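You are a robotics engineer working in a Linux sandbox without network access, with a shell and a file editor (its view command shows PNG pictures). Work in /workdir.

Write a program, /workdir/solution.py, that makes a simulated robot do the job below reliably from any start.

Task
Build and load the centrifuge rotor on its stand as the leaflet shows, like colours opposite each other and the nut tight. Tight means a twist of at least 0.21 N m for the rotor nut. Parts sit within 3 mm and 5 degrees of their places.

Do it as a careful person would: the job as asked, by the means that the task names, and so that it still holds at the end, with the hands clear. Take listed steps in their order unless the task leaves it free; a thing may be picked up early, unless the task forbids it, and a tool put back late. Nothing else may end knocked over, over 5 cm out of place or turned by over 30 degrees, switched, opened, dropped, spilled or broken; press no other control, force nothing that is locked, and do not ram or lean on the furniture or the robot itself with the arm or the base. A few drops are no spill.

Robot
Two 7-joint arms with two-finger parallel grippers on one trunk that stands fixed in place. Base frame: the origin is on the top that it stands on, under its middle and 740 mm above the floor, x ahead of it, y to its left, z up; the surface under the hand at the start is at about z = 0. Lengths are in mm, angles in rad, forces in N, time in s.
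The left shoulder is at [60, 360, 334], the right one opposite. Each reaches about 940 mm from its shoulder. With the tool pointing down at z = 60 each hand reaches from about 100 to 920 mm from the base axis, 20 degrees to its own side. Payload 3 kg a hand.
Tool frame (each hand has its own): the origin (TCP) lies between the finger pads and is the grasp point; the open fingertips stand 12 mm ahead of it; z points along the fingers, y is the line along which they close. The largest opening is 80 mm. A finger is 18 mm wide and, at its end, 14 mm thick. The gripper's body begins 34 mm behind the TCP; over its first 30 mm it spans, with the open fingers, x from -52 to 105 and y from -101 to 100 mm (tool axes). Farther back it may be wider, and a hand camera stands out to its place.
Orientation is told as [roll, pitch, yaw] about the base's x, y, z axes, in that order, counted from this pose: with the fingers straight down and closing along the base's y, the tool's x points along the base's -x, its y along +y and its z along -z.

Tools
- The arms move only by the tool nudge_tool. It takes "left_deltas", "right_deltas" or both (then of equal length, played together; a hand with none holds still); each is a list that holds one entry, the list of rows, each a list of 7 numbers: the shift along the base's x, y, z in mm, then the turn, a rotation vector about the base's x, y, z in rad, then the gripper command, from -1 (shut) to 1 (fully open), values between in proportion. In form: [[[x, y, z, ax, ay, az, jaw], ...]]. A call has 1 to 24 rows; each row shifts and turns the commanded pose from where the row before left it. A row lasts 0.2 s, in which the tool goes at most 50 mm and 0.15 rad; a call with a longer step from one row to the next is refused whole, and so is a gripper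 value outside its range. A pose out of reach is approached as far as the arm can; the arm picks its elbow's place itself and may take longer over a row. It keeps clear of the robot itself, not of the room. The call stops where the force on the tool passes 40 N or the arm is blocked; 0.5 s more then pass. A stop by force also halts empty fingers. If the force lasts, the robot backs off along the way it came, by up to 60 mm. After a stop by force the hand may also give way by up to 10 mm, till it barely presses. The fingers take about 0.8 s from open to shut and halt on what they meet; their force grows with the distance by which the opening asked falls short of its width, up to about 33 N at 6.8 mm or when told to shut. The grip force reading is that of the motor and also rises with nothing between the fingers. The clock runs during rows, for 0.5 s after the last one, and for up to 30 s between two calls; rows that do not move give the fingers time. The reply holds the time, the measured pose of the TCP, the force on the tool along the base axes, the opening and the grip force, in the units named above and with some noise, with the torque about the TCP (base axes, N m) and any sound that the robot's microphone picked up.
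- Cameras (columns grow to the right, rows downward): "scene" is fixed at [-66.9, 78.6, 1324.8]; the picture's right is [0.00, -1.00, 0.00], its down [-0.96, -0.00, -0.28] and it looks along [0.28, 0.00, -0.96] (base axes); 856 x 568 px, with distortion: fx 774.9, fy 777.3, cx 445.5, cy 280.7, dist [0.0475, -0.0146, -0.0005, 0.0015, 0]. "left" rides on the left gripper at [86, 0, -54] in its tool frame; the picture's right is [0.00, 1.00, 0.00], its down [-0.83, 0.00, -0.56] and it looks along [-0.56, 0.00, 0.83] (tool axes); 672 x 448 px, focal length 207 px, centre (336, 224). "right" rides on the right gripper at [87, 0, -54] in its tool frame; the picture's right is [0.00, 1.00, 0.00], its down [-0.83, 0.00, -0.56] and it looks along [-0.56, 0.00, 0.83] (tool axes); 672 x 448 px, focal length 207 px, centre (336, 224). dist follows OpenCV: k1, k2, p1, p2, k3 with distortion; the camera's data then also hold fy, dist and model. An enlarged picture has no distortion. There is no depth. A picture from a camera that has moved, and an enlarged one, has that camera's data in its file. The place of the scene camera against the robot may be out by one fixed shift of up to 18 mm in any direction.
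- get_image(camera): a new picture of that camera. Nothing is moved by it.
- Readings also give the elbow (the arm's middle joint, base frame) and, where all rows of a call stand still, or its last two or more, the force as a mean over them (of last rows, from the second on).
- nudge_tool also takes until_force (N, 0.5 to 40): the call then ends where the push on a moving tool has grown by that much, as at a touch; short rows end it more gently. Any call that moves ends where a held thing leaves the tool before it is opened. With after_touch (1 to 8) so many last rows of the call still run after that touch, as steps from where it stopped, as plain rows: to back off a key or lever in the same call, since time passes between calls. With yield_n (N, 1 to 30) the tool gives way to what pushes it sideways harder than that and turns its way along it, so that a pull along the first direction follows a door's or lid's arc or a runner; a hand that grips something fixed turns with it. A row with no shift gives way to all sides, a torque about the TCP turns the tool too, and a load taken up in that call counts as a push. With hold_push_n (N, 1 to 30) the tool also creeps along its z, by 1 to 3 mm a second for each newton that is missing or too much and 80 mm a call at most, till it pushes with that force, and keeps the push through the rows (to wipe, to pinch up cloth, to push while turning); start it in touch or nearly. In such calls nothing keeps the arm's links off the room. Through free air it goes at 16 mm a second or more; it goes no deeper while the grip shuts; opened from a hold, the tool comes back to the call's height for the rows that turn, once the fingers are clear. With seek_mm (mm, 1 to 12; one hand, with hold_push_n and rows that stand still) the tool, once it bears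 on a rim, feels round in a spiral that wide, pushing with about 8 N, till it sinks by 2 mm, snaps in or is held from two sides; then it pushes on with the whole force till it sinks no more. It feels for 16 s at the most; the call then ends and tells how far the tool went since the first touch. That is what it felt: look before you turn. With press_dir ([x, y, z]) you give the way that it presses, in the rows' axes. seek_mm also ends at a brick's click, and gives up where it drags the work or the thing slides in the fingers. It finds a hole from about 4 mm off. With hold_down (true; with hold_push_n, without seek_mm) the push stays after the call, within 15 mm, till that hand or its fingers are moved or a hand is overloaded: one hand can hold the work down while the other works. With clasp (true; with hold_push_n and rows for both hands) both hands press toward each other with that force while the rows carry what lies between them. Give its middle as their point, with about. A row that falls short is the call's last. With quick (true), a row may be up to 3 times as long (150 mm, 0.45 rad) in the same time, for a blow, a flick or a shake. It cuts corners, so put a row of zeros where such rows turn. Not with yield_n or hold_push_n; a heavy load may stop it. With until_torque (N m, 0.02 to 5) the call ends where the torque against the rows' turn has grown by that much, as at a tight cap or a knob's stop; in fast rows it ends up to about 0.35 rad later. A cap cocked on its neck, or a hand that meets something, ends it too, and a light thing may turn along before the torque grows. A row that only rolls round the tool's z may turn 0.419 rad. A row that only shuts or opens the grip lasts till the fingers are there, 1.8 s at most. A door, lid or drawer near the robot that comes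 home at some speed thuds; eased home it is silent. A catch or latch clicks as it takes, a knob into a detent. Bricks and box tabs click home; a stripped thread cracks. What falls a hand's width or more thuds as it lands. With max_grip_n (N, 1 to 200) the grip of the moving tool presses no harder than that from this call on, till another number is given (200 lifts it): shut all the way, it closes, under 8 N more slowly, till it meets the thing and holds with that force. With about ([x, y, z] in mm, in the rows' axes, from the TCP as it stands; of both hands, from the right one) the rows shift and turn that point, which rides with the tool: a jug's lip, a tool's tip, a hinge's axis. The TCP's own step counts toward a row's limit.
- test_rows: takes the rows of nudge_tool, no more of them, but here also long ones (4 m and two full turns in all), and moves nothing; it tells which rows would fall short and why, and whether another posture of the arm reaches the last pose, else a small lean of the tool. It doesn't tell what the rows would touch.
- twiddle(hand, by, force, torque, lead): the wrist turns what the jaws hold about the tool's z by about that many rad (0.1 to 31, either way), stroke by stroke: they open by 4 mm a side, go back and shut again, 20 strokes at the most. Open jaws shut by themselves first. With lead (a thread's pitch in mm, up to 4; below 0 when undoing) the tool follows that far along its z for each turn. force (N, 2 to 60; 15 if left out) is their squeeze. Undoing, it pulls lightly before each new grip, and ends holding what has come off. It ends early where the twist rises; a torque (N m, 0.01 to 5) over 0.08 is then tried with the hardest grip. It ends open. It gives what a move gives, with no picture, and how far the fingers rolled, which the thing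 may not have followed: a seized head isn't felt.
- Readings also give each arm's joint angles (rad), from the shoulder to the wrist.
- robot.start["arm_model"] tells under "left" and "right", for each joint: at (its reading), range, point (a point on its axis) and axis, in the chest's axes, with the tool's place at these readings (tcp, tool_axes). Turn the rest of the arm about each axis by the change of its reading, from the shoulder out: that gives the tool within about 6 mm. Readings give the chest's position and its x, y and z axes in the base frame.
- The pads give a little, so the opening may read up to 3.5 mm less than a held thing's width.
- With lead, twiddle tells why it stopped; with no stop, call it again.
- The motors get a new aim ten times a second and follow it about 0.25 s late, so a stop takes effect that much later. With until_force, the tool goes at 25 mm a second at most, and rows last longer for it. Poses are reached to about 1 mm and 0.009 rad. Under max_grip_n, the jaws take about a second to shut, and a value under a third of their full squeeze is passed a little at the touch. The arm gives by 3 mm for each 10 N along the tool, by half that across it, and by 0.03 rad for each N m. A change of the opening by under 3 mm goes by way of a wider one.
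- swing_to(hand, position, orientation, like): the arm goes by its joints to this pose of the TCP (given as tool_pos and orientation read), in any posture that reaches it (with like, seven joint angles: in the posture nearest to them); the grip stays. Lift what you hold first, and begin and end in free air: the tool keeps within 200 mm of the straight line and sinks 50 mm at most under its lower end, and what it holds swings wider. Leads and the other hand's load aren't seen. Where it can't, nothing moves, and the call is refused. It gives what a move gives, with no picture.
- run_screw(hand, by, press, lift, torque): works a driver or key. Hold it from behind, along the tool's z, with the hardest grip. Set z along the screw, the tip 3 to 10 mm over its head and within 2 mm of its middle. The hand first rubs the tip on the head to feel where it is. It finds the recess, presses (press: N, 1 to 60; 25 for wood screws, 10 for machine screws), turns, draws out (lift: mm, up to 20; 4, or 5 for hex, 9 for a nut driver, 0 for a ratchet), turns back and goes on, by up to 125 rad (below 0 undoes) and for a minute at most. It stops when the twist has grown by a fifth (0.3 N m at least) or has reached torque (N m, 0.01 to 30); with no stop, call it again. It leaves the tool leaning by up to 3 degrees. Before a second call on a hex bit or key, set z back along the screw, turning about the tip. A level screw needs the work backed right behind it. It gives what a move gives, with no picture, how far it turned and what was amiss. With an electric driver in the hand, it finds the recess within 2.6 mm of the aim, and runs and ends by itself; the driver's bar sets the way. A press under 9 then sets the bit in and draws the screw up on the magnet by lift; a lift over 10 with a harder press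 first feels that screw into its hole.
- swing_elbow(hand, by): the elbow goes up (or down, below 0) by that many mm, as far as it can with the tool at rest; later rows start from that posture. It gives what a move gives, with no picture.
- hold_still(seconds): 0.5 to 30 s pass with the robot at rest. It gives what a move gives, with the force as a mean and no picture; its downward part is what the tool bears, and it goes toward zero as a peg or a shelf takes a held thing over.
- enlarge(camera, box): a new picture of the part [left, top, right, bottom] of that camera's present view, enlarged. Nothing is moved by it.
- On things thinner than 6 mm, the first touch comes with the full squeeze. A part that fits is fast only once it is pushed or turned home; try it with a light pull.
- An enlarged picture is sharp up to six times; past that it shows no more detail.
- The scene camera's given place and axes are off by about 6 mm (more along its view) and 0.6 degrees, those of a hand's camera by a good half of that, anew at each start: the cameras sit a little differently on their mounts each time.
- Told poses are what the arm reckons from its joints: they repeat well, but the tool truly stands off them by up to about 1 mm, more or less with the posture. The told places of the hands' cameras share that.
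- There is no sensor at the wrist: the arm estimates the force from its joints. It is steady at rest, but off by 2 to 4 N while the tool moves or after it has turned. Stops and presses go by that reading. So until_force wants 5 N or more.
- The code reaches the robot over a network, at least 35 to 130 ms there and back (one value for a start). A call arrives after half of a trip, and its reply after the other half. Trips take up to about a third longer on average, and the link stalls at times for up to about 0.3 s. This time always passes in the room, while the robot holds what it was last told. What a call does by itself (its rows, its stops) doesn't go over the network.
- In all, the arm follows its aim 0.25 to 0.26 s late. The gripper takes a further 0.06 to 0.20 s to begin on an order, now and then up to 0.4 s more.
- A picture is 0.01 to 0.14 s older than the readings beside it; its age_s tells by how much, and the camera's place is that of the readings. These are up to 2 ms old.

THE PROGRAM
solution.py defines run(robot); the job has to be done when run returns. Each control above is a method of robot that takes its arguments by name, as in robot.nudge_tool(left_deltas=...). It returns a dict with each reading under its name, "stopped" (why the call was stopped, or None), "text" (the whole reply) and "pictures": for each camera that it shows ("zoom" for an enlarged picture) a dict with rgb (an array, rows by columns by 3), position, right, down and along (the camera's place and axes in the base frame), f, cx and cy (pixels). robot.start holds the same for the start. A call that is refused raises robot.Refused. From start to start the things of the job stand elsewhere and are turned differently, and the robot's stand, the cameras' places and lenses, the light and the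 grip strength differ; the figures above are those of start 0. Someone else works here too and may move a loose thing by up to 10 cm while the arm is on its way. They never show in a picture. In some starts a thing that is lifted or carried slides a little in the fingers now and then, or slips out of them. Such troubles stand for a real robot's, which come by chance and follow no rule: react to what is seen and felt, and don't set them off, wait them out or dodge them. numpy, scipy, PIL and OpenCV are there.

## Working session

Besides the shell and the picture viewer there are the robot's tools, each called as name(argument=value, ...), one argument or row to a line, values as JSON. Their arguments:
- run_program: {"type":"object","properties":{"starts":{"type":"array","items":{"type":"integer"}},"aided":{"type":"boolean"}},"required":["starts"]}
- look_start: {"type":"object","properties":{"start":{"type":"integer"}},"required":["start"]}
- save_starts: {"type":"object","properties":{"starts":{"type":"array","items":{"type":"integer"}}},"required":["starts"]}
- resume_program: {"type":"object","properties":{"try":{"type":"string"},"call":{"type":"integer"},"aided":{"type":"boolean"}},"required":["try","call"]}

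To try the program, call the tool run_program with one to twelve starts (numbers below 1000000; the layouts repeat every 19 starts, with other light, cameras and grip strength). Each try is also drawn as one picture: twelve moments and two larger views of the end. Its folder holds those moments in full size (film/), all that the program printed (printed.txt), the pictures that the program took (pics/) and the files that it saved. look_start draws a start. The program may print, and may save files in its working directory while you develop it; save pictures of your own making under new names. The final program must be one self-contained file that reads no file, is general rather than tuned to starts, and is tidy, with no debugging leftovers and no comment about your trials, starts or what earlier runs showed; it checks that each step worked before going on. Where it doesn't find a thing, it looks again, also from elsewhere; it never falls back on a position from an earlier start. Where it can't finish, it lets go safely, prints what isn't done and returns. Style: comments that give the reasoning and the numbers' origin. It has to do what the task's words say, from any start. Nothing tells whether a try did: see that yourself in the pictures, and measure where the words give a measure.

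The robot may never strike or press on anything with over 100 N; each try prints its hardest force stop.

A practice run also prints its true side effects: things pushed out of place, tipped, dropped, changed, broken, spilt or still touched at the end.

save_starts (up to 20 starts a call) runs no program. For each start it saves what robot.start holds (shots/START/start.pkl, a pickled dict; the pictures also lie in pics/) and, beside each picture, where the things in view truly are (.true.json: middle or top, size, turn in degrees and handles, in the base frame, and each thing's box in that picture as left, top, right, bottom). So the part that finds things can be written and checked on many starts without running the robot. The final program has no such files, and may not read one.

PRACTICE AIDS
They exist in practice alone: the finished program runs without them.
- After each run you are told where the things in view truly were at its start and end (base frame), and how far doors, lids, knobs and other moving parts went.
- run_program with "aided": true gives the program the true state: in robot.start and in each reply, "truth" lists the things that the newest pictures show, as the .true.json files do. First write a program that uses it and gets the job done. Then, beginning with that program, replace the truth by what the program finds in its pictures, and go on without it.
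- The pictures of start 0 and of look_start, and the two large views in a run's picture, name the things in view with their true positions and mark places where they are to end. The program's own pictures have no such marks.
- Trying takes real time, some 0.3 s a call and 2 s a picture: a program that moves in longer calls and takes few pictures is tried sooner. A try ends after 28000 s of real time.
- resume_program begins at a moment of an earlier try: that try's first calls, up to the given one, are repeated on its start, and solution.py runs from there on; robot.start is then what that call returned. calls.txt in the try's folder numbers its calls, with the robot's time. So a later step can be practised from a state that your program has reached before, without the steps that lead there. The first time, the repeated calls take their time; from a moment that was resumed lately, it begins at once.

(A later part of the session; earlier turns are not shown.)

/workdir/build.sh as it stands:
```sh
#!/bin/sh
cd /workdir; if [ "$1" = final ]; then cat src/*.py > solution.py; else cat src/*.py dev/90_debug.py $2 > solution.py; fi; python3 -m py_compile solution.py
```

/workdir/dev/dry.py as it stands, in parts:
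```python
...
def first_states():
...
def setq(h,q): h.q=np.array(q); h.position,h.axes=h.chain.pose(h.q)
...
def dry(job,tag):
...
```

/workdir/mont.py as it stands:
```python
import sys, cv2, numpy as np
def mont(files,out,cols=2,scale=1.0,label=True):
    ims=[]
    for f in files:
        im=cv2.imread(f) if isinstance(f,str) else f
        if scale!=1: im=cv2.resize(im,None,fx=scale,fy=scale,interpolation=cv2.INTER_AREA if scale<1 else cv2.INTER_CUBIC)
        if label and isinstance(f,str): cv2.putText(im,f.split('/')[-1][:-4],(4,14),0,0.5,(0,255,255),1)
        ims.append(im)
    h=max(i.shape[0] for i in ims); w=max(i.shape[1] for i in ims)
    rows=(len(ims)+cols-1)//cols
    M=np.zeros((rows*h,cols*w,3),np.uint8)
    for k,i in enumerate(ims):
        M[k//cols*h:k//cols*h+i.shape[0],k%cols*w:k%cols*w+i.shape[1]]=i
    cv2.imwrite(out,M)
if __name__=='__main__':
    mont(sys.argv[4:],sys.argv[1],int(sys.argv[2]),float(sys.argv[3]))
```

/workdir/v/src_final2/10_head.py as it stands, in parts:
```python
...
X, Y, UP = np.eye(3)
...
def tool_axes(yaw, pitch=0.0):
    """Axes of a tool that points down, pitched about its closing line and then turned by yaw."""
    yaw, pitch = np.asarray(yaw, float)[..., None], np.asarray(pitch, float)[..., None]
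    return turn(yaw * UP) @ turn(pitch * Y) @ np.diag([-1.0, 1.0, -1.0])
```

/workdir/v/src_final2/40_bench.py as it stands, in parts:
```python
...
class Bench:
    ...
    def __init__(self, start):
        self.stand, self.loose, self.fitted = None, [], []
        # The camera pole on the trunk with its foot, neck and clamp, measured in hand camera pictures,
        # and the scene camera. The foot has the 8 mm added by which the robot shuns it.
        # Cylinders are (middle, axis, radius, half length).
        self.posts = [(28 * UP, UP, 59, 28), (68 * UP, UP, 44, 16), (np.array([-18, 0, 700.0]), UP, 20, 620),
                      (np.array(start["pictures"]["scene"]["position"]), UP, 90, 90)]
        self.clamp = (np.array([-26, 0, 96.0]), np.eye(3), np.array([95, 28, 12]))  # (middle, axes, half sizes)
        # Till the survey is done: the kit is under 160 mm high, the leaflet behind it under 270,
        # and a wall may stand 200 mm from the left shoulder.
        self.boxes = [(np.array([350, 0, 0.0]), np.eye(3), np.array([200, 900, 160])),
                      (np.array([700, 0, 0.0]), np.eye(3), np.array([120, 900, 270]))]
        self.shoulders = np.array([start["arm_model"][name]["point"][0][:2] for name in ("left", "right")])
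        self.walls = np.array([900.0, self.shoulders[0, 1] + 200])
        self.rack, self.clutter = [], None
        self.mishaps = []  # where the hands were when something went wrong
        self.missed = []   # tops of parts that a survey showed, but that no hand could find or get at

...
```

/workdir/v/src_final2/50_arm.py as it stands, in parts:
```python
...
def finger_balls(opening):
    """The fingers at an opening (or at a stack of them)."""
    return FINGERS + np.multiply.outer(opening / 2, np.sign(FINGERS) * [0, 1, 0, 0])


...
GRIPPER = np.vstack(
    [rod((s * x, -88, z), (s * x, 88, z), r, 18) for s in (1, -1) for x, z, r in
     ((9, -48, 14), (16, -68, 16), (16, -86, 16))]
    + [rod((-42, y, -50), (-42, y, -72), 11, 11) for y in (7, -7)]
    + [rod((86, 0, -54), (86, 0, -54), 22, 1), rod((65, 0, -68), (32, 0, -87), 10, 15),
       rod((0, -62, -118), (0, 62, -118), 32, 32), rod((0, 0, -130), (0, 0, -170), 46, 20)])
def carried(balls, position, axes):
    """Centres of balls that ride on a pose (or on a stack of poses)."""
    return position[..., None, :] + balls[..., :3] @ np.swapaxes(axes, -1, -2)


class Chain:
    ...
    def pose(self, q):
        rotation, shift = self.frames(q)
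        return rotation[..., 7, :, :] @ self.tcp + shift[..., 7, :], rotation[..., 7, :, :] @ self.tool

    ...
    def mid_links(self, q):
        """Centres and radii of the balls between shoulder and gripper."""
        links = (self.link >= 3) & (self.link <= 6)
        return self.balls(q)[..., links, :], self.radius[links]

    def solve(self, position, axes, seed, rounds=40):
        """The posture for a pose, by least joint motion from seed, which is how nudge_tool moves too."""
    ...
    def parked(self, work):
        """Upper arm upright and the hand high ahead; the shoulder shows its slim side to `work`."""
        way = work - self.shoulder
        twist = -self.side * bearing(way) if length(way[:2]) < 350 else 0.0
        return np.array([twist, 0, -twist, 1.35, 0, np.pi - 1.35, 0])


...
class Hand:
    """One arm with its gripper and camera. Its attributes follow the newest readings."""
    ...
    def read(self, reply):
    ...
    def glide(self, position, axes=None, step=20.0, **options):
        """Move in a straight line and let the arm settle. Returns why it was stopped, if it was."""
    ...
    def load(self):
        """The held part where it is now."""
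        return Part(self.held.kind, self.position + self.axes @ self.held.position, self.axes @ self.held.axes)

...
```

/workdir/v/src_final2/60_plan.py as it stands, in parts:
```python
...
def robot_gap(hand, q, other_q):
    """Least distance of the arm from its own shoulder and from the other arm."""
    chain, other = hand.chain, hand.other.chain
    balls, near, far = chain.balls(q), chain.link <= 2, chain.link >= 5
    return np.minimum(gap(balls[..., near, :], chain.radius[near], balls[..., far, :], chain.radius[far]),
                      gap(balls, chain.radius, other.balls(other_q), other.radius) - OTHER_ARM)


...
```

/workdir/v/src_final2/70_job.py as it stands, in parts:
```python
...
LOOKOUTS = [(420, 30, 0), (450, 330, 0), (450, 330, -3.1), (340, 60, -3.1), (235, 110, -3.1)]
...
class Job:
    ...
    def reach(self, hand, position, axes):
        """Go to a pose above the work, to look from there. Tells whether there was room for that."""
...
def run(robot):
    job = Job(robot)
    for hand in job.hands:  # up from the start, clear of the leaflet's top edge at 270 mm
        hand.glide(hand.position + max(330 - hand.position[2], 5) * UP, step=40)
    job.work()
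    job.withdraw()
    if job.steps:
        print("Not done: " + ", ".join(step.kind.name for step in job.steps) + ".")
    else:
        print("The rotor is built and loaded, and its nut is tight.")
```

View /workdir/runs/060_start149/film.png

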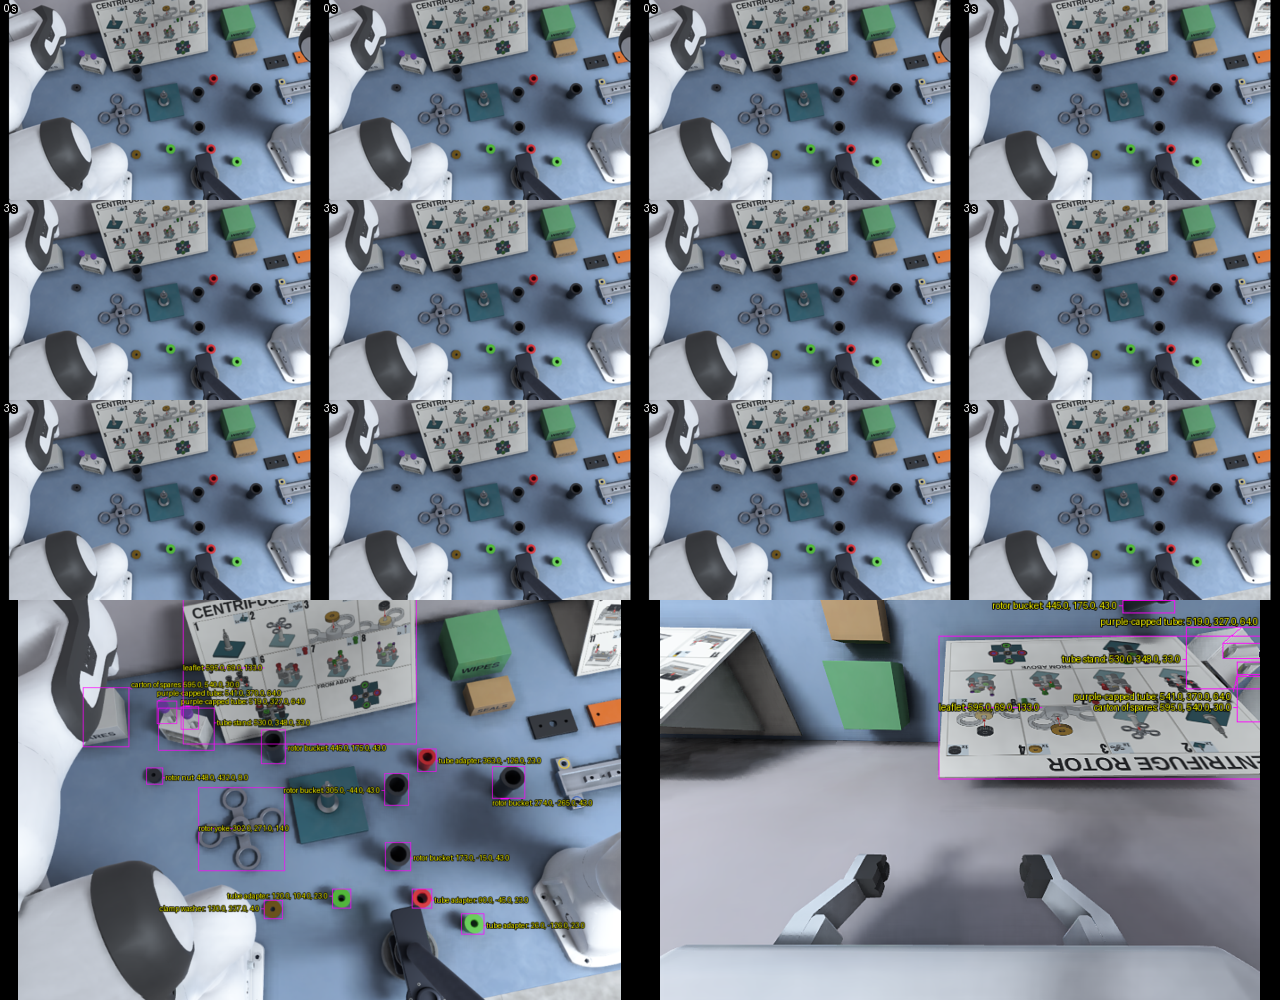

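```bash
cd /workdir && ls runs/060_start149/pics shots/149/pics && python3 mont.py /tmp/m149.png 2 0.9 shots/149/pics/000_right.png runs/060_start149/pics/*_right.png runs/060_start149/pics/*_left.png runs/061_start149/pics/*_right.png; cat > /tmp/st.py <<'EOF'
import pickle,glob,re,numpy as np
for d in sorted(glob.glob('/workdir/shots/*'),key=lambda d:int(d.split('/')[-1])):
    S=pickle.load(open(d+'/start.pkl','rb')); print(d.split('/')[-1],S['left_tool_pos'],S['right_tool_pos'],S['left_orientation'],S['right_orientation'])
EOF
python3 /tmp/st.py
```

```text
runs/060_start149/pics:
004_scene.json
004_scene.png
005_left.json
005_left.png
006_right.json
006_right.png

shots/149/pics:
000_left.json
000_left.png
000_left.true.json
000_right.json
000_right.png
000_right.true.json
000_scene.json
000_scene.png
000_scene.true.json
0 [595.9, 295.8, 334.3] [503.3, -119.2, 327.0] [0.0, 0.0, -0.002] [0.0, 0.0, 0.0]
1 [543.5, 133.6, 287.0] [410.0, -319.3, 253.4] [0.0, 0.0, 0.002] [0.0, 0.002, 0.002]
2 [519.7, 410.9, 332.8] [514.3, -122.2, 256.7] [0.0, 0.0, 0.0] [0.0, 0.0, 0.0]
3 [543.4, 158.7, 264.4] [566.5, -252.1, 267.0] [0.0, 0.0, 0.0] [0.0, 0.0, 0.0]
4 [515.8, 270.8, 340.1] [549.1, -185.3, 325.0] [0.0, 0.0, 0.0] [-0.002, 0.0, 0.002]
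5 [494.5, 212.6, 286.0] [636.7, -228.2, 271.1] [0.0, 0.0, 0.0] [0.0, 0.0, 0.0]
6 [588.7, 360.6, 287.5] [517.3, -147.6, 344.4] [0.0, 0.002, 0.0] [0.0, 0.0, 0.0]
7 [538.3, 167.0, 264.0] [583.3, -370.4, 324.9] [0.0, 0.0, 0.0] [0.0, 0.0, 0.0]
8 [557.0, 288.0, 250.8] [581.0, -198.3, 263.3] [-0.002, -0.002, 0.0] [0.0, 0.0, 0.0]
9 [550.5, 233.7, 293.7] [630.6, -171.0, 303.8] [0.0, 0.0, 0.0] [0.0, 0.0, 0.0]
10 [424.0, 379.0, 358.4] [595.6, -29.5, 306.6] [0.0, 0.0, 0.001] [0.0, 0.002, 0.001]
11 [523.8, 273.4, 269.6] [582.0, -191.8, 292.1] [0.0, 0.0, 0.002] [0.0, 0.0, 0.0]
12 [587.0, 92.3, 286.3] [440.4, -319.6, 322.4] [0.0, 0.0, 0.002] [0.0, 0.0, 0.0]
13 [555.8, 354.8, 279.6] [529.7, -67.6, 308.6] [0.0, 0.0, 0.0] [0.0, 0.0, 0.0]
14 [532.6, 172.4, 261.6] [433.6, -308.6, 281.0] [0.0, 0.0, 0.0] [0.0, 0.0, 0.0]
15 [600.4, 115.5, 352.4] [481.6, -333.2, 248.5] [0.0, 0.0, 0.0] [0.0, 0.0, 0.0]
16 [477.3, 408.4, 276.6] [525.4, -30.5, 269.8] [0.0, 0.0, 0.0] [0.002, 0.0, -0.002]
17 [599.4, 298.1, 271.9] [609.3, -192.8, 308.6] [0.0, 0.0, 0.0] [0.0, 0.0, 0.0]
18 [574.1, 189.2, 329.4] [641.8, -209.6, 315.0] [0.0, 0.0, 0.0] [-0.002, 0.002, 0.0]
143 [515.6, 430.3, 270.3] [521.8, -106.1, 355.7] [0.0, 0.0, 0.0] [0.0, 0.0, 0.002]
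149 [482.4, 467.7, 277.3] [632.9, -36.0, 308.9] [0.0, 0.0, 0.002] [0.0, 0.0, 0.0]
```

```bash
cd /workdir && cat > /tmp/w.py <<'EOF'
exec(open('/workdir/dev/dry.py').read().split("REC=[]")[0])
F=first_states()
W={}
for n in range(19):
    D=pickle.load(open('/workdir/'+(F.get(n) or F[('moved',n)]),'rb')); W[n]=D['walls']; print(n,D['walls'],D['stand'][1].round(),[b[0].round().tolist() for b in D['boxes']])
def front(h,q):
    p,a=h.chain.pose(q); c,r=h.chain.mid_links(q); g=np.vstack([GRIPPER,finger_balls(80.)])
    return (c[...,0]+r).max().round(),(carried(g,p,a)[...,0]+g[:,3]).max().round()
for n in [*range(19),143,149]:
    S=pickle.load(open('/workdir/shots/%d/start.pkl'%n,'rb'))
    class R: start=S; Refused=KeyError
    job=Job(R); out=[]
    for h in job.hands:
        pk=h.chain.parked(np.array([420,30,300.]))
        out.append((front(h,h.q),front(h,np.linspace(h.q,pk,20)),front(h,pk)))
    print(n,W[n%19][0],np.array(out).reshape(2,-1).astype(int).tolist())
for q in ([0.36, 0.239, 0.045, 1.587, -0.021, 1.311, 0.394],[0.321, 0.197, 0.028, 1.559, -0.012, 1.384, 0.321]): print('stop',front(job.hands[1],np.array(q)))
EOF
python3 /tmp/w.py
```

```text
0 [742. 693.] [365.  90.   0.] [[671.0, 96.0, 102.0], [668.0, -711.0, 102.0]]
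1 [691. 591.] [315. -10.   0.] [[611.0, -27.0, 102.0], [623.0, -780.0, 102.0]]
2 [742. 693.] [365.  90.   0.] [[650.0, 98.0, 102.0], [674.0, -711.0, 102.0]]
3 [742. 594.] [365. -10.   0.] [[647.0, -60.0, 102.0], [671.0, -780.0, 102.0]]
4 [748. 642.] [365.  40.   0.] [[671.0, 39.0, 102.0], [671.0, -765.0, 102.0]]
5 [733. 591.] [365. -10.   0.] [[677.0, -6.0, 102.0], [671.0, -780.0, 102.0]]
6 [742. 690.] [365.  90.   0.] [[674.0, 96.0, 102.0], [674.0, -711.0, 102.0]]
7 [736. 594.] [365. -10.   0.] [[674.0, -21.0, 102.0], [671.0, -780.0, 102.0]]
8 [736. 594.] [365.  -9.   0.] [[680.0, -18.0, 102.0], [671.0, -780.0, 102.0]]
9 [742. 690.] [365.  90.   0.] [[671.0, -714.0, 102.0], [677.0, 75.0, 102.0]]
10 [745. 693.] [365.  90.   0.] [[671.0, -711.0, 102.0], [677.0, 93.0, 102.0]]
11 [739. 591.] [365. -10.   0.] [[671.0, -3.0, 102.0], [671.0, -780.0, 102.0]]
12 [736. 543.] [365. -60.   0.] [[668.0, -35.0, 102.0]]
13 [742. 693.] [365.  91.   0.] [[674.0, -714.0, 102.0], [671.0, 96.0, 102.0]]
14 [739. 591.] [366. -10.   0.] [[668.0, -6.0, 102.0], [671.0, -780.0, 102.0]]
15 [691. 594.] [315. -10.  -0.] [[611.0, 33.0, 102.0], [623.0, -780.0, 102.0]]
16 [694. 690.] [316.  90.   0.] [[629.0, 66.0, 102.0], [620.0, -711.0, 102.0]]
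17 [739. 594.] [364. -10.   0.] [[674.0, -12.0, 102.0], [671.0, -780.0, 102.0]]
18 [742. 693.] [365.  90.   0.] [[677.0, 48.0, 102.0], [671.0, -711.0, 102.0]]
0 742.0 [[644, 649, 666, 671, 635, 640], [551, 556, 646, 651, 635, 640]]
1 691.0 [[592, 597, 662, 667, 635, 640], [458, 464, 635, 640, 635, 640]]
2 742.0 [[568, 573, 639, 644, 635, 640], [562, 567, 660, 665, 635, 640]]
3 742.0 [[591, 596, 664, 669, 635, 640], [615, 620, 667, 672, 635, 640]]
4 748.0 [[564, 569, 639, 644, 635, 640], [597, 602, 653, 658, 635, 640]]
5 733.0 [[542, 547, 643, 648, 635, 640], [685, 690, 701, 706, 635, 640]]
6 742.0 [[637, 642, 670, 675, 635, 640], [565, 570, 644, 649, 635, 640]]
7 736.0 [[586, 591, 662, 667, 635, 640], [631, 636, 661, 666, 635, 640]]
8 736.0 [[604, 610, 666, 671, 635, 640], [629, 634, 676, 681, 635, 640]]
9 742.0 [[598, 603, 656, 661, 635, 640], [679, 684, 695, 700, 635, 640]]
10 745.0 [[472, 477, 635, 640, 635, 640], [644, 649, 688, 694, 635, 640]]
11 739.0 [[572, 577, 652, 657, 635, 640], [630, 635, 671, 676, 635, 640]]
12 736.0 [[635, 640, 682, 687, 635, 640], [488, 493, 635, 640, 635, 640]]
13 742.0 [[604, 609, 658, 663, 635, 640], [578, 583, 660, 665, 635, 640]]
14 739.0 [[581, 586, 660, 665, 635, 640], [481, 486, 635, 640, 635, 640]]
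15 691.0 [[649, 654, 675, 680, 635, 640], [529, 534, 644, 649, 635, 640]]
16 694.0 [[526, 531, 639, 644, 635, 640], [574, 579, 669, 674, 635, 640]]
17 739.0 [[647, 652, 679, 684, 635, 640], [657, 662, 681, 686, 635, 640]]
18 742.0 [[622, 627, 661, 666, 635, 640], [690, 695, 699, 704, 635, 640]]
143 745.0 [[564, 569, 649, 654, 635, 640], [569, 574, 647, 652, 635, 640]]
149 694.0 [[531, 536, 641, 646, 635, 640], [681, 686, 706, 712, 635, 640]]
stop (np.float64(693.0), np.float64(700.0))
stop (np.float64(694.0), np.float64(700.0))
```

```bash
cd /workdir && cat > /tmp/e.py <<'EOF'
def sub(path, old, new):
    s = open(path).read(); assert s.count(old) == 1, (s.count(old), old); open(path, 'w').write(s.replace(old, new))
sub('/workdir/src/70_job.py',"""    for hand in job.hands:  # up from the start, clear of the leaflet's top edge at 270 mm
        hand.glide(hand.position + max(330 - hand.position[2], 5) * UP, step=40)
""","""    for hand in job.hands:  # a swing bulges, so each hand first goes straight up off the leaflet and in from the walls
        hand.glide(np.clip(hand.position, (0, -400, 330), (500, 400, 500)), step=40)
""")
sub('/workdir/src/40_bench.py',"""        # and a wall may stand 200 mm from the left shoulder.
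""","""        # and walls may stand just behind the leaflet, 680 mm ahead, and 180 mm from the left shoulder.
""")
sub('/workdir/src/40_bench.py',"np.array([900.0, self.shoulders[0, 1] + 200])","np.array([680.0, self.shoulders[0, 1] + 180])")
EOF
python3 /tmp/e.py && awk 'length>120' src/*.py | wc -l
cat > /tmp/first.py <<'EOF'
# dry run of everything before the survey, from random start poses: how far forward / left the arms get
exec(open('/workdir/dev/dry.py').read().split("if __name__")[0])
rng=np.random.default_rng(int(sys.argv[1])); EXT=[]
def ext(h,q):
    p,a=h.chain.pose(q); c,r=h.chain.mid_links(q); g=np.vstack([GRIPPER,finger_balls(80.)]); G=carried(g,p,a)
    return [max((c[...,i]+r).max(),(G[...,i]+g[:,3]).max()) for i in (0,1)]+[robot_gap(h,q,h.other.q).min()]
def swing(h,goal,depth=0): EXT.append(ext(h,np.linspace(h.q,goal,20))); setq(h,goal)
Hand.swing=swing
for trial in range(30):
    n=trial%19; S=pickle.load(open('/workdir/shots/%d/start.pkl'%n,'rb'))
    class R: start=S; Refused=KeyError
    job=Job(R); CUR['job']=job; EXT.clear(); t=time.process_time()
    yl=rng.uniform(80,480); yr=min(yl-rng.uniform(370,540),-20); P=[]
    for h,y in zip(job.hands,(yl,yr)):
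        p=np.array([rng.uniform(400,650),y,rng.uniform(245,360)]); P.append(p.round().astype(int).tolist())
        setq(h,h.chain.solve(p,h.axes,h.q)[0])
    glid=[]
    for h in job.hands:
        h.glide(np.clip(h.position,(0,-400,330),(500,400,500)),step=40); glid.append(ext(h,h.q)[2])
    ok=0
    for h in job.hands:
        for x,y,yaw in LOOKOUTS: ok+=job.reach(h,np.array([x,h.chain.side*y,300.]),tool_axes(h.chain.side*yaw))
    job.bench.boxes[0][2][2]=130; st=np.array([rng.choice([315,365]),rng.choice([-60,-10,40,90]),0.])
    for h in job.hands[::-1]:
        side=h.chain.side
        for off,yaw in (((0,0,250),-2.9),((0,0,178),-2.9),((0,0,178),-1.7),((0,0,178),-0.5),((0,0,178),0.7),((30,70*side,220),0)): ok+=job.reach(h,st+off,tool_axes(side*yaw))
    E=np.array(EXT); print(P,'poses',ok,'/22 swings',len(E),'front %.0f left %.0f selfgap %.0f glidegap %.0f cpu %.0f'%(E[:,0].max(),E[:,1].max(),E[:,2].min(),min(glid),time.process_time()-t),flush=True)
EOF
(python3 /tmp/first.py 1 > /tmp/f1.txt 2>&1 & python3 /tmp/first.py 2 > /tmp/f2.txt 2>&1; wait); cat /tmp/f1.txt /tmp/f2.txt
```

```text
0
[[436, 285, 354], [478, -247, 294]] poses 22 /22 swings 34 front 658 left 506 selfgap 90 glidegap 122 cpu 1
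[[407, 244, 332], [535, -220, 283]] poses 22 /22 swings 34 front 658 left 506 selfgap 89 glidegap 113 cpu 1
[[434, 201, 291], [451, -246, 275]] poses 22 /22 swings 34 front 658 left 506 selfgap 90 glidegap 124 cpu 1
[[645, 192, 356], [581, -260, 307]] poses 22 /22 swings 33 front 652 left 506 selfgap 90 glidegap 136 cpu 2
[[529, 144, 258], [556, -391, 334]] poses 22 /22 swings 34 front 658 left 506 selfgap 90 glidegap 134 cpu 1
[[532, 447, 298], [416, -20, 319]] poses 22 /22 swings 36 front 663 left 506 selfgap 90 glidegap 133 cpu 1
[[610, 317, 304], [528, -97, 332]] poses 22 /22 swings 35 front 664 left 506 selfgap 90 glidegap 134 cpu 1
[[597, 408, 267], [601, -78, 267]] poses 22 /22 swings 35 front 664 left 506 selfgap 90 glidegap 134 cpu 1
[[619, 422, 299], [469, -94, 246]] poses 22 /22 swings 35 front 659 left 506 selfgap 90 glidegap 133 cpu 2
[[470, 368, 270], [560, -144, 338]] poses 22 /22 swings 35 front 663 left 506 selfgap 90 glidegap 125 cpu 2
[[624, 140, 294], [547, -312, 248]] poses 22 /22 swings 34 front 658 left 506 selfgap 90 glidegap 134 cpu 1
[[621, 448, 321], [461, -63, 333]] poses 22 /22 swings 33 front 657 left 506 selfgap 90 glidegap 133 cpu 2
[[606, 413, 264], [494, -20, 281]] poses 22 /22 swings 34 front 658 left 506 selfgap 90 glidegap 133 cpu 1
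[[401, 151, 275], [505, -286, 257]] poses 22 /22 swings 34 front 658 left 506 selfgap 90 glidegap 122 cpu 1
[[563, 232, 295], [617, -261, 318]] poses 22 /22 swings 34 front 658 left 506 selfgap 90 glidegap 136 cpu 1
[[449, 217, 360], [461, -246, 275]] poses 22 /22 swings 35 front 664 left 506 selfgap 90 glidegap 127 cpu 2
[[574, 183, 260], [494, -317, 293]] poses 22 /22 swings 34 front 658 left 506 selfgap 90 glidegap 132 cpu 2
[[610, 262, 329], [491, -207, 297]] poses 22 /22 swings 33 front 652 left 506 selfgap 90 glidegap 136 cpu 2
[[471, 124, 281], [478, -281, 311]] poses 22 /22 swings 34 front 658 left 506 selfgap 90 glidegap 129 cpu 1
[[590, 390, 314], [629, -115, 324]] poses 22 /22 swings 34 front 658 left 506 selfgap 90 glidegap 133 cpu 2
[[453, 111, 260], [527, -342, 335]] poses 22 /22 swings 33 front 652 left 506 selfgap 90 glidegap 134 cpu 2
[[437, 388, 356], [500, -72, 279]] poses 22 /22 swings 35 front 663 left 506 selfgap 90 glidegap 121 cpu 2
[[447, 130, 290], [458, -365, 342]] poses 22 /22 swings 33 front 652 left 506 selfgap 90 glidegap 124 cpu 2
[[573, 470, 305], [477, -20, 290]] poses 22 /22 swings 35 front 663 left 506 selfgap 90 glidegap 133 cpu 2
[[590, 160, 286], [560, -378, 289]] poses 22 /22 swings 34 front 655 left 506 selfgap 90 glidegap 133 cpu 2
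[[523, 282, 357], [471, -91, 331]] poses 22 /22 swings 33 front 652 left 506 selfgap 90 glidegap 139 cpu 2
[[404, 164, 280], [650, -360, 275]] poses 22 /22 swings 34 front 658 left 506 selfgap 90 glidegap 121 cpu 2
[[558, 322, 287], [590, -185, 248]] poses 22 /22 swings 34 front 655 left 506 selfgap 90 glidegap 133 cpu 1
[[432, 229, 271], [541, -222, 290]] poses 22 /22 swings 35 front 663 left 506 selfgap 90 glidegap 121 cpu 2
[[583, 322, 314], [472, -194, 335]] poses 22 /22 swings 33 front 652 left 506 selfgap 90 glidegap 133 cpu 2
[[604, 185, 256], [550, -236, 329]] poses 22 /22 swings 33 front 654 left 506 selfgap 90 glidegap 138 cpu 2
[[564, 102, 310], [438, -315, 295]] poses 22 /22 swings 35 front 659 left 506 selfgap 90 glidegap 117 cpu 2
[[642, 249, 324], [498, -229, 267]] poses 22 /22 swings 34 front 655 left 506 selfgap 90 glidegap 137 cpu 2
[[594, 284, 282], [631, -237, 299]] poses 22 /22 swings 35 front 659 left 506 selfgap 90 glidegap 135 cpu 2
[[450, 123, 347], [570, -265, 343]] poses 22 /22 swings 35 front 659 left 506 selfgap 90 glidegap 138 cpu 2
[[548, 243, 344], [510, -215, 348]] poses 22 /22 swings 34 front 658 left 506 selfgap 90 glidegap 139 cpu 1
[[573, 412, 284], [531, -43, 270]] poses 22 /22 swings 35 front 664 left 506 selfgap 90 glidegap 134 cpu 1
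[[514, 95, 348], [609, -394, 289]] poses 22 /22 swings 35 front 663 left 506 selfgap 90 glidegap 133 cpu 2
[[502, 317, 268], [443, -183, 266]] poses 22 /22 swings 35 front 659 left 506 selfgap 90 glidegap 128 cpu 2
[[608, 125, 256], [513, -248, 301]] poses 22 /22 swings 35 front 659 left 506 selfgap 90 glidegap 137 cpu 2
[[588, 282, 311], [554, -248, 303]] poses 22 /22 swings 35 front 663 left 506 selfgap 90 glidegap 135 cpu 1
[[539, 171, 250], [474, -316, 352]] poses 22 /22 swings 34 front 658 left 506 selfgap 90 glidegap 130 cpu 2
[[402, 85, 340], [428, -335, 252]] poses 22 /22 swings 35 front 663 left 506 selfgap 90 glidegap 114 cpu 2
[[412, 258, 290], [492, -166, 305]] poses 22 /22 swings 33 front 654 left 506 selfgap 90 glidegap 113 cpu 2
[[510, 139, 280], [553, -266, 278]] poses 22 /22 swings 35 front 663 left 506 selfgap 90 glidegap 136 cpu 1
[[452, 465, 310], [593, -20, 252]] poses 22 /22 swings 32 front 659 left 506 selfgap 90 glidegap 121 cpu 2
[[626, 263, 345], [598, -221, 251]] poses 22 /22 swings 35 front 663 left 506 selfgap 90 glidegap 138 cpu 2
[[464, 326, 316], [496, -59, 296]] poses 22 /22 swings 35 front 663 left 506 selfgap 90 glidegap 124 cpu 2
[[598, 410, 292], [644, -53, 315]] poses 22 /22 swings 34 front 658 left 506 selfgap 90 glidegap 133 cpu 2
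[[540, 98, 327], [448, -422, 308]] poses 22 /22 swings 33 front 652 left 506 selfgap 90 glidegap 119 cpu 2
[[627, 122, 322], [451, -248, 275]] poses 22 /22 swings 34 front 655 left 506 selfgap 90 glidegap 124 cpu 2
[[642, 407, 354], [461, -20, 319]] poses 22 /22 swings 33 front 652 left 506 selfgap 90 glidegap 137 cpu 1
[[517, 359, 313], [557, -26, 325]] poses 22 /22 swings 34 front 658 left 506 selfgap 90 glidegap 133 cpu 1
[[498, 177, 310], [640, -220, 327]] poses 22 /22 swings 34 front 658 left 506 selfgap 90 glidegap 139 cpu 1
[[465, 469, 294], [474, -20, 320]] poses 22 /22 swings 35 front 657 left 506 selfgap 90 glidegap 124 cpu 1
[[569, 141, 302], [628, -317, 330]] poses 22 /22 swings 34 front 658 left 506 selfgap 90 glidegap 134 cpu 1
[[416, 125, 340], [641, -279, 247]] poses 22 /22 swings 35 front 663 left 506 selfgap 90 glidegap 131 cpu 1
[[468, 371, 327], [459, -153, 254]] poses 22 /22 swings 34 front 658 left 506 selfgap 90 glidegap 124 cpu 1
[[471, 97, 301], [623, -392, 273]] poses 22 /22 swings 33 front 651 left 506 selfgap 90 glidegap 133 cpu 2
[[518, 222, 266], [600, -180, 316]] poses 22 /22 swings 33 front 652 left 506 selfgap 90 glidegap 139 cpu 2
```

```bash
cd /workdir && cat > /tmp/open.py <<'EOF'

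def _opening(self, surveyed=False):
    for hand in self.hands:
        for x, y, yaw in LOOKOUTS[:2]:
            print(hand.name, self.reach(hand, np.array([x, hand.chain.side * y, 300.0]), tool_axes(yaw)), hand.position)
Job.work = _opening
EOF
cat src/*.py /tmp/open.py > solution.py
```

```text
(no output)
```

run_program(
  starts=[149],
  aided=true,
)

```text
start 149: the program ran to its end; ended at 29 s after 19 calls; force stops 0; side effects: none; picture: runs/062_start149/film.png
truly, at the start (base frame, mm): rotor yoke middle [302.0, 271.0, 14.0], turned -86.0 degrees; clamp washer middle [130.0, 237.0, 4.0], turned -59.0 degrees; rotor bucket middle [445.0, 175.0, 43.0], turned -23.0 degrees; tube adapter middle [363.0, -126.0, 23.0], turned 7.0 degrees; rotor bucket middle [305.0, -44.0, 43.0], turned 63.0 degrees; tube adapter middle [120.0, 104.0, 23.0], turned 1.0 degrees; rotor bucket middle [173.0, -15.0, 43.0], turned -26.0 degrees; tube adapter middle [90.0, -45.0, 23.0], turned -66.0 degrees; rotor bucket middle [274.0, -265.0, 43.0], turned -20.0 degrees; tube adapter middle [26.0, -126.0, 23.0], turned -143.0 degrees; purple-capped tube middle [519.0, 327.0, 64.0], turned -117.0 degrees; purple-capped tube middle [541.0, 370.0, 64.0], turned -117.0 degrees; rotor nut middle [448.0, 432.0, 8.0], turned 88.0 degrees; leaflet middle [595.0, 69.0, 133.0], turned -88.0 degrees; tube stand middle [530.0, 348.0, 33.0], turned -117.0 degrees; carton of spares middle [595.0, 540.0, 30.0], turned -90.0 degrees
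truly, at the end (base frame, mm): rotor yoke middle [302.0, 271.0, 14.0], turned -86.0 degrees; clamp washer middle [130.0, 237.0, 4.0], turned -59.0 degrees; rotor bucket middle [445.0, 175.0, 43.0], turned -23.0 degrees; tube adapter middle [363.0, -126.0, 23.0], turned 7.0 degrees; rotor bucket middle [305.0, -44.0, 43.0], turned 63.0 degrees; tube adapter middle [120.0, 104.0, 23.0], turned 1.0 degrees; rotor bucket middle [173.0, -15.0, 43.0], turned -26.0 degrees; tube adapter middle [90.0, -45.0, 23.0], turned -66.0 degrees; rotor bucket middle [274.0, -265.0, 43.0], turned -20.0 degrees; tube adapter middle [26.0, -126.0, 23.0], turned -143.0 degrees; purple-capped tube middle [519.0, 327.0, 64.0], turned -117.0 degrees; purple-capped tube middle [541.0, 370.0, 64.0], turned -117.0 degrees; rotor nut middle [448.0, 432.0, 8.0], turned 88.0 degrees
left True [420.2  30.2 299.7]
left True [450.  329.9 300. ]
right True [420.1 -30.7 300.1]
right True [ 450.5 -329.7  299.9]
Not done: yoke, washer, nut, bucket, bucket, bucket, bucket, red adapter, red adapter, green adapter, green adapter, tube, tube.
```

```bash
cd /workdir && ./build.sh final && rm -rf v/src_final3 && cp -r src v/src_final3 && md5sum solution.py && python3 mont.py /tmp/slips.png 2 0.75 runs/058_start137/film.png runs/058_start145/film.png
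```

```text
26c5231881de1e73a7bbc022d99276c4  solution.py
```

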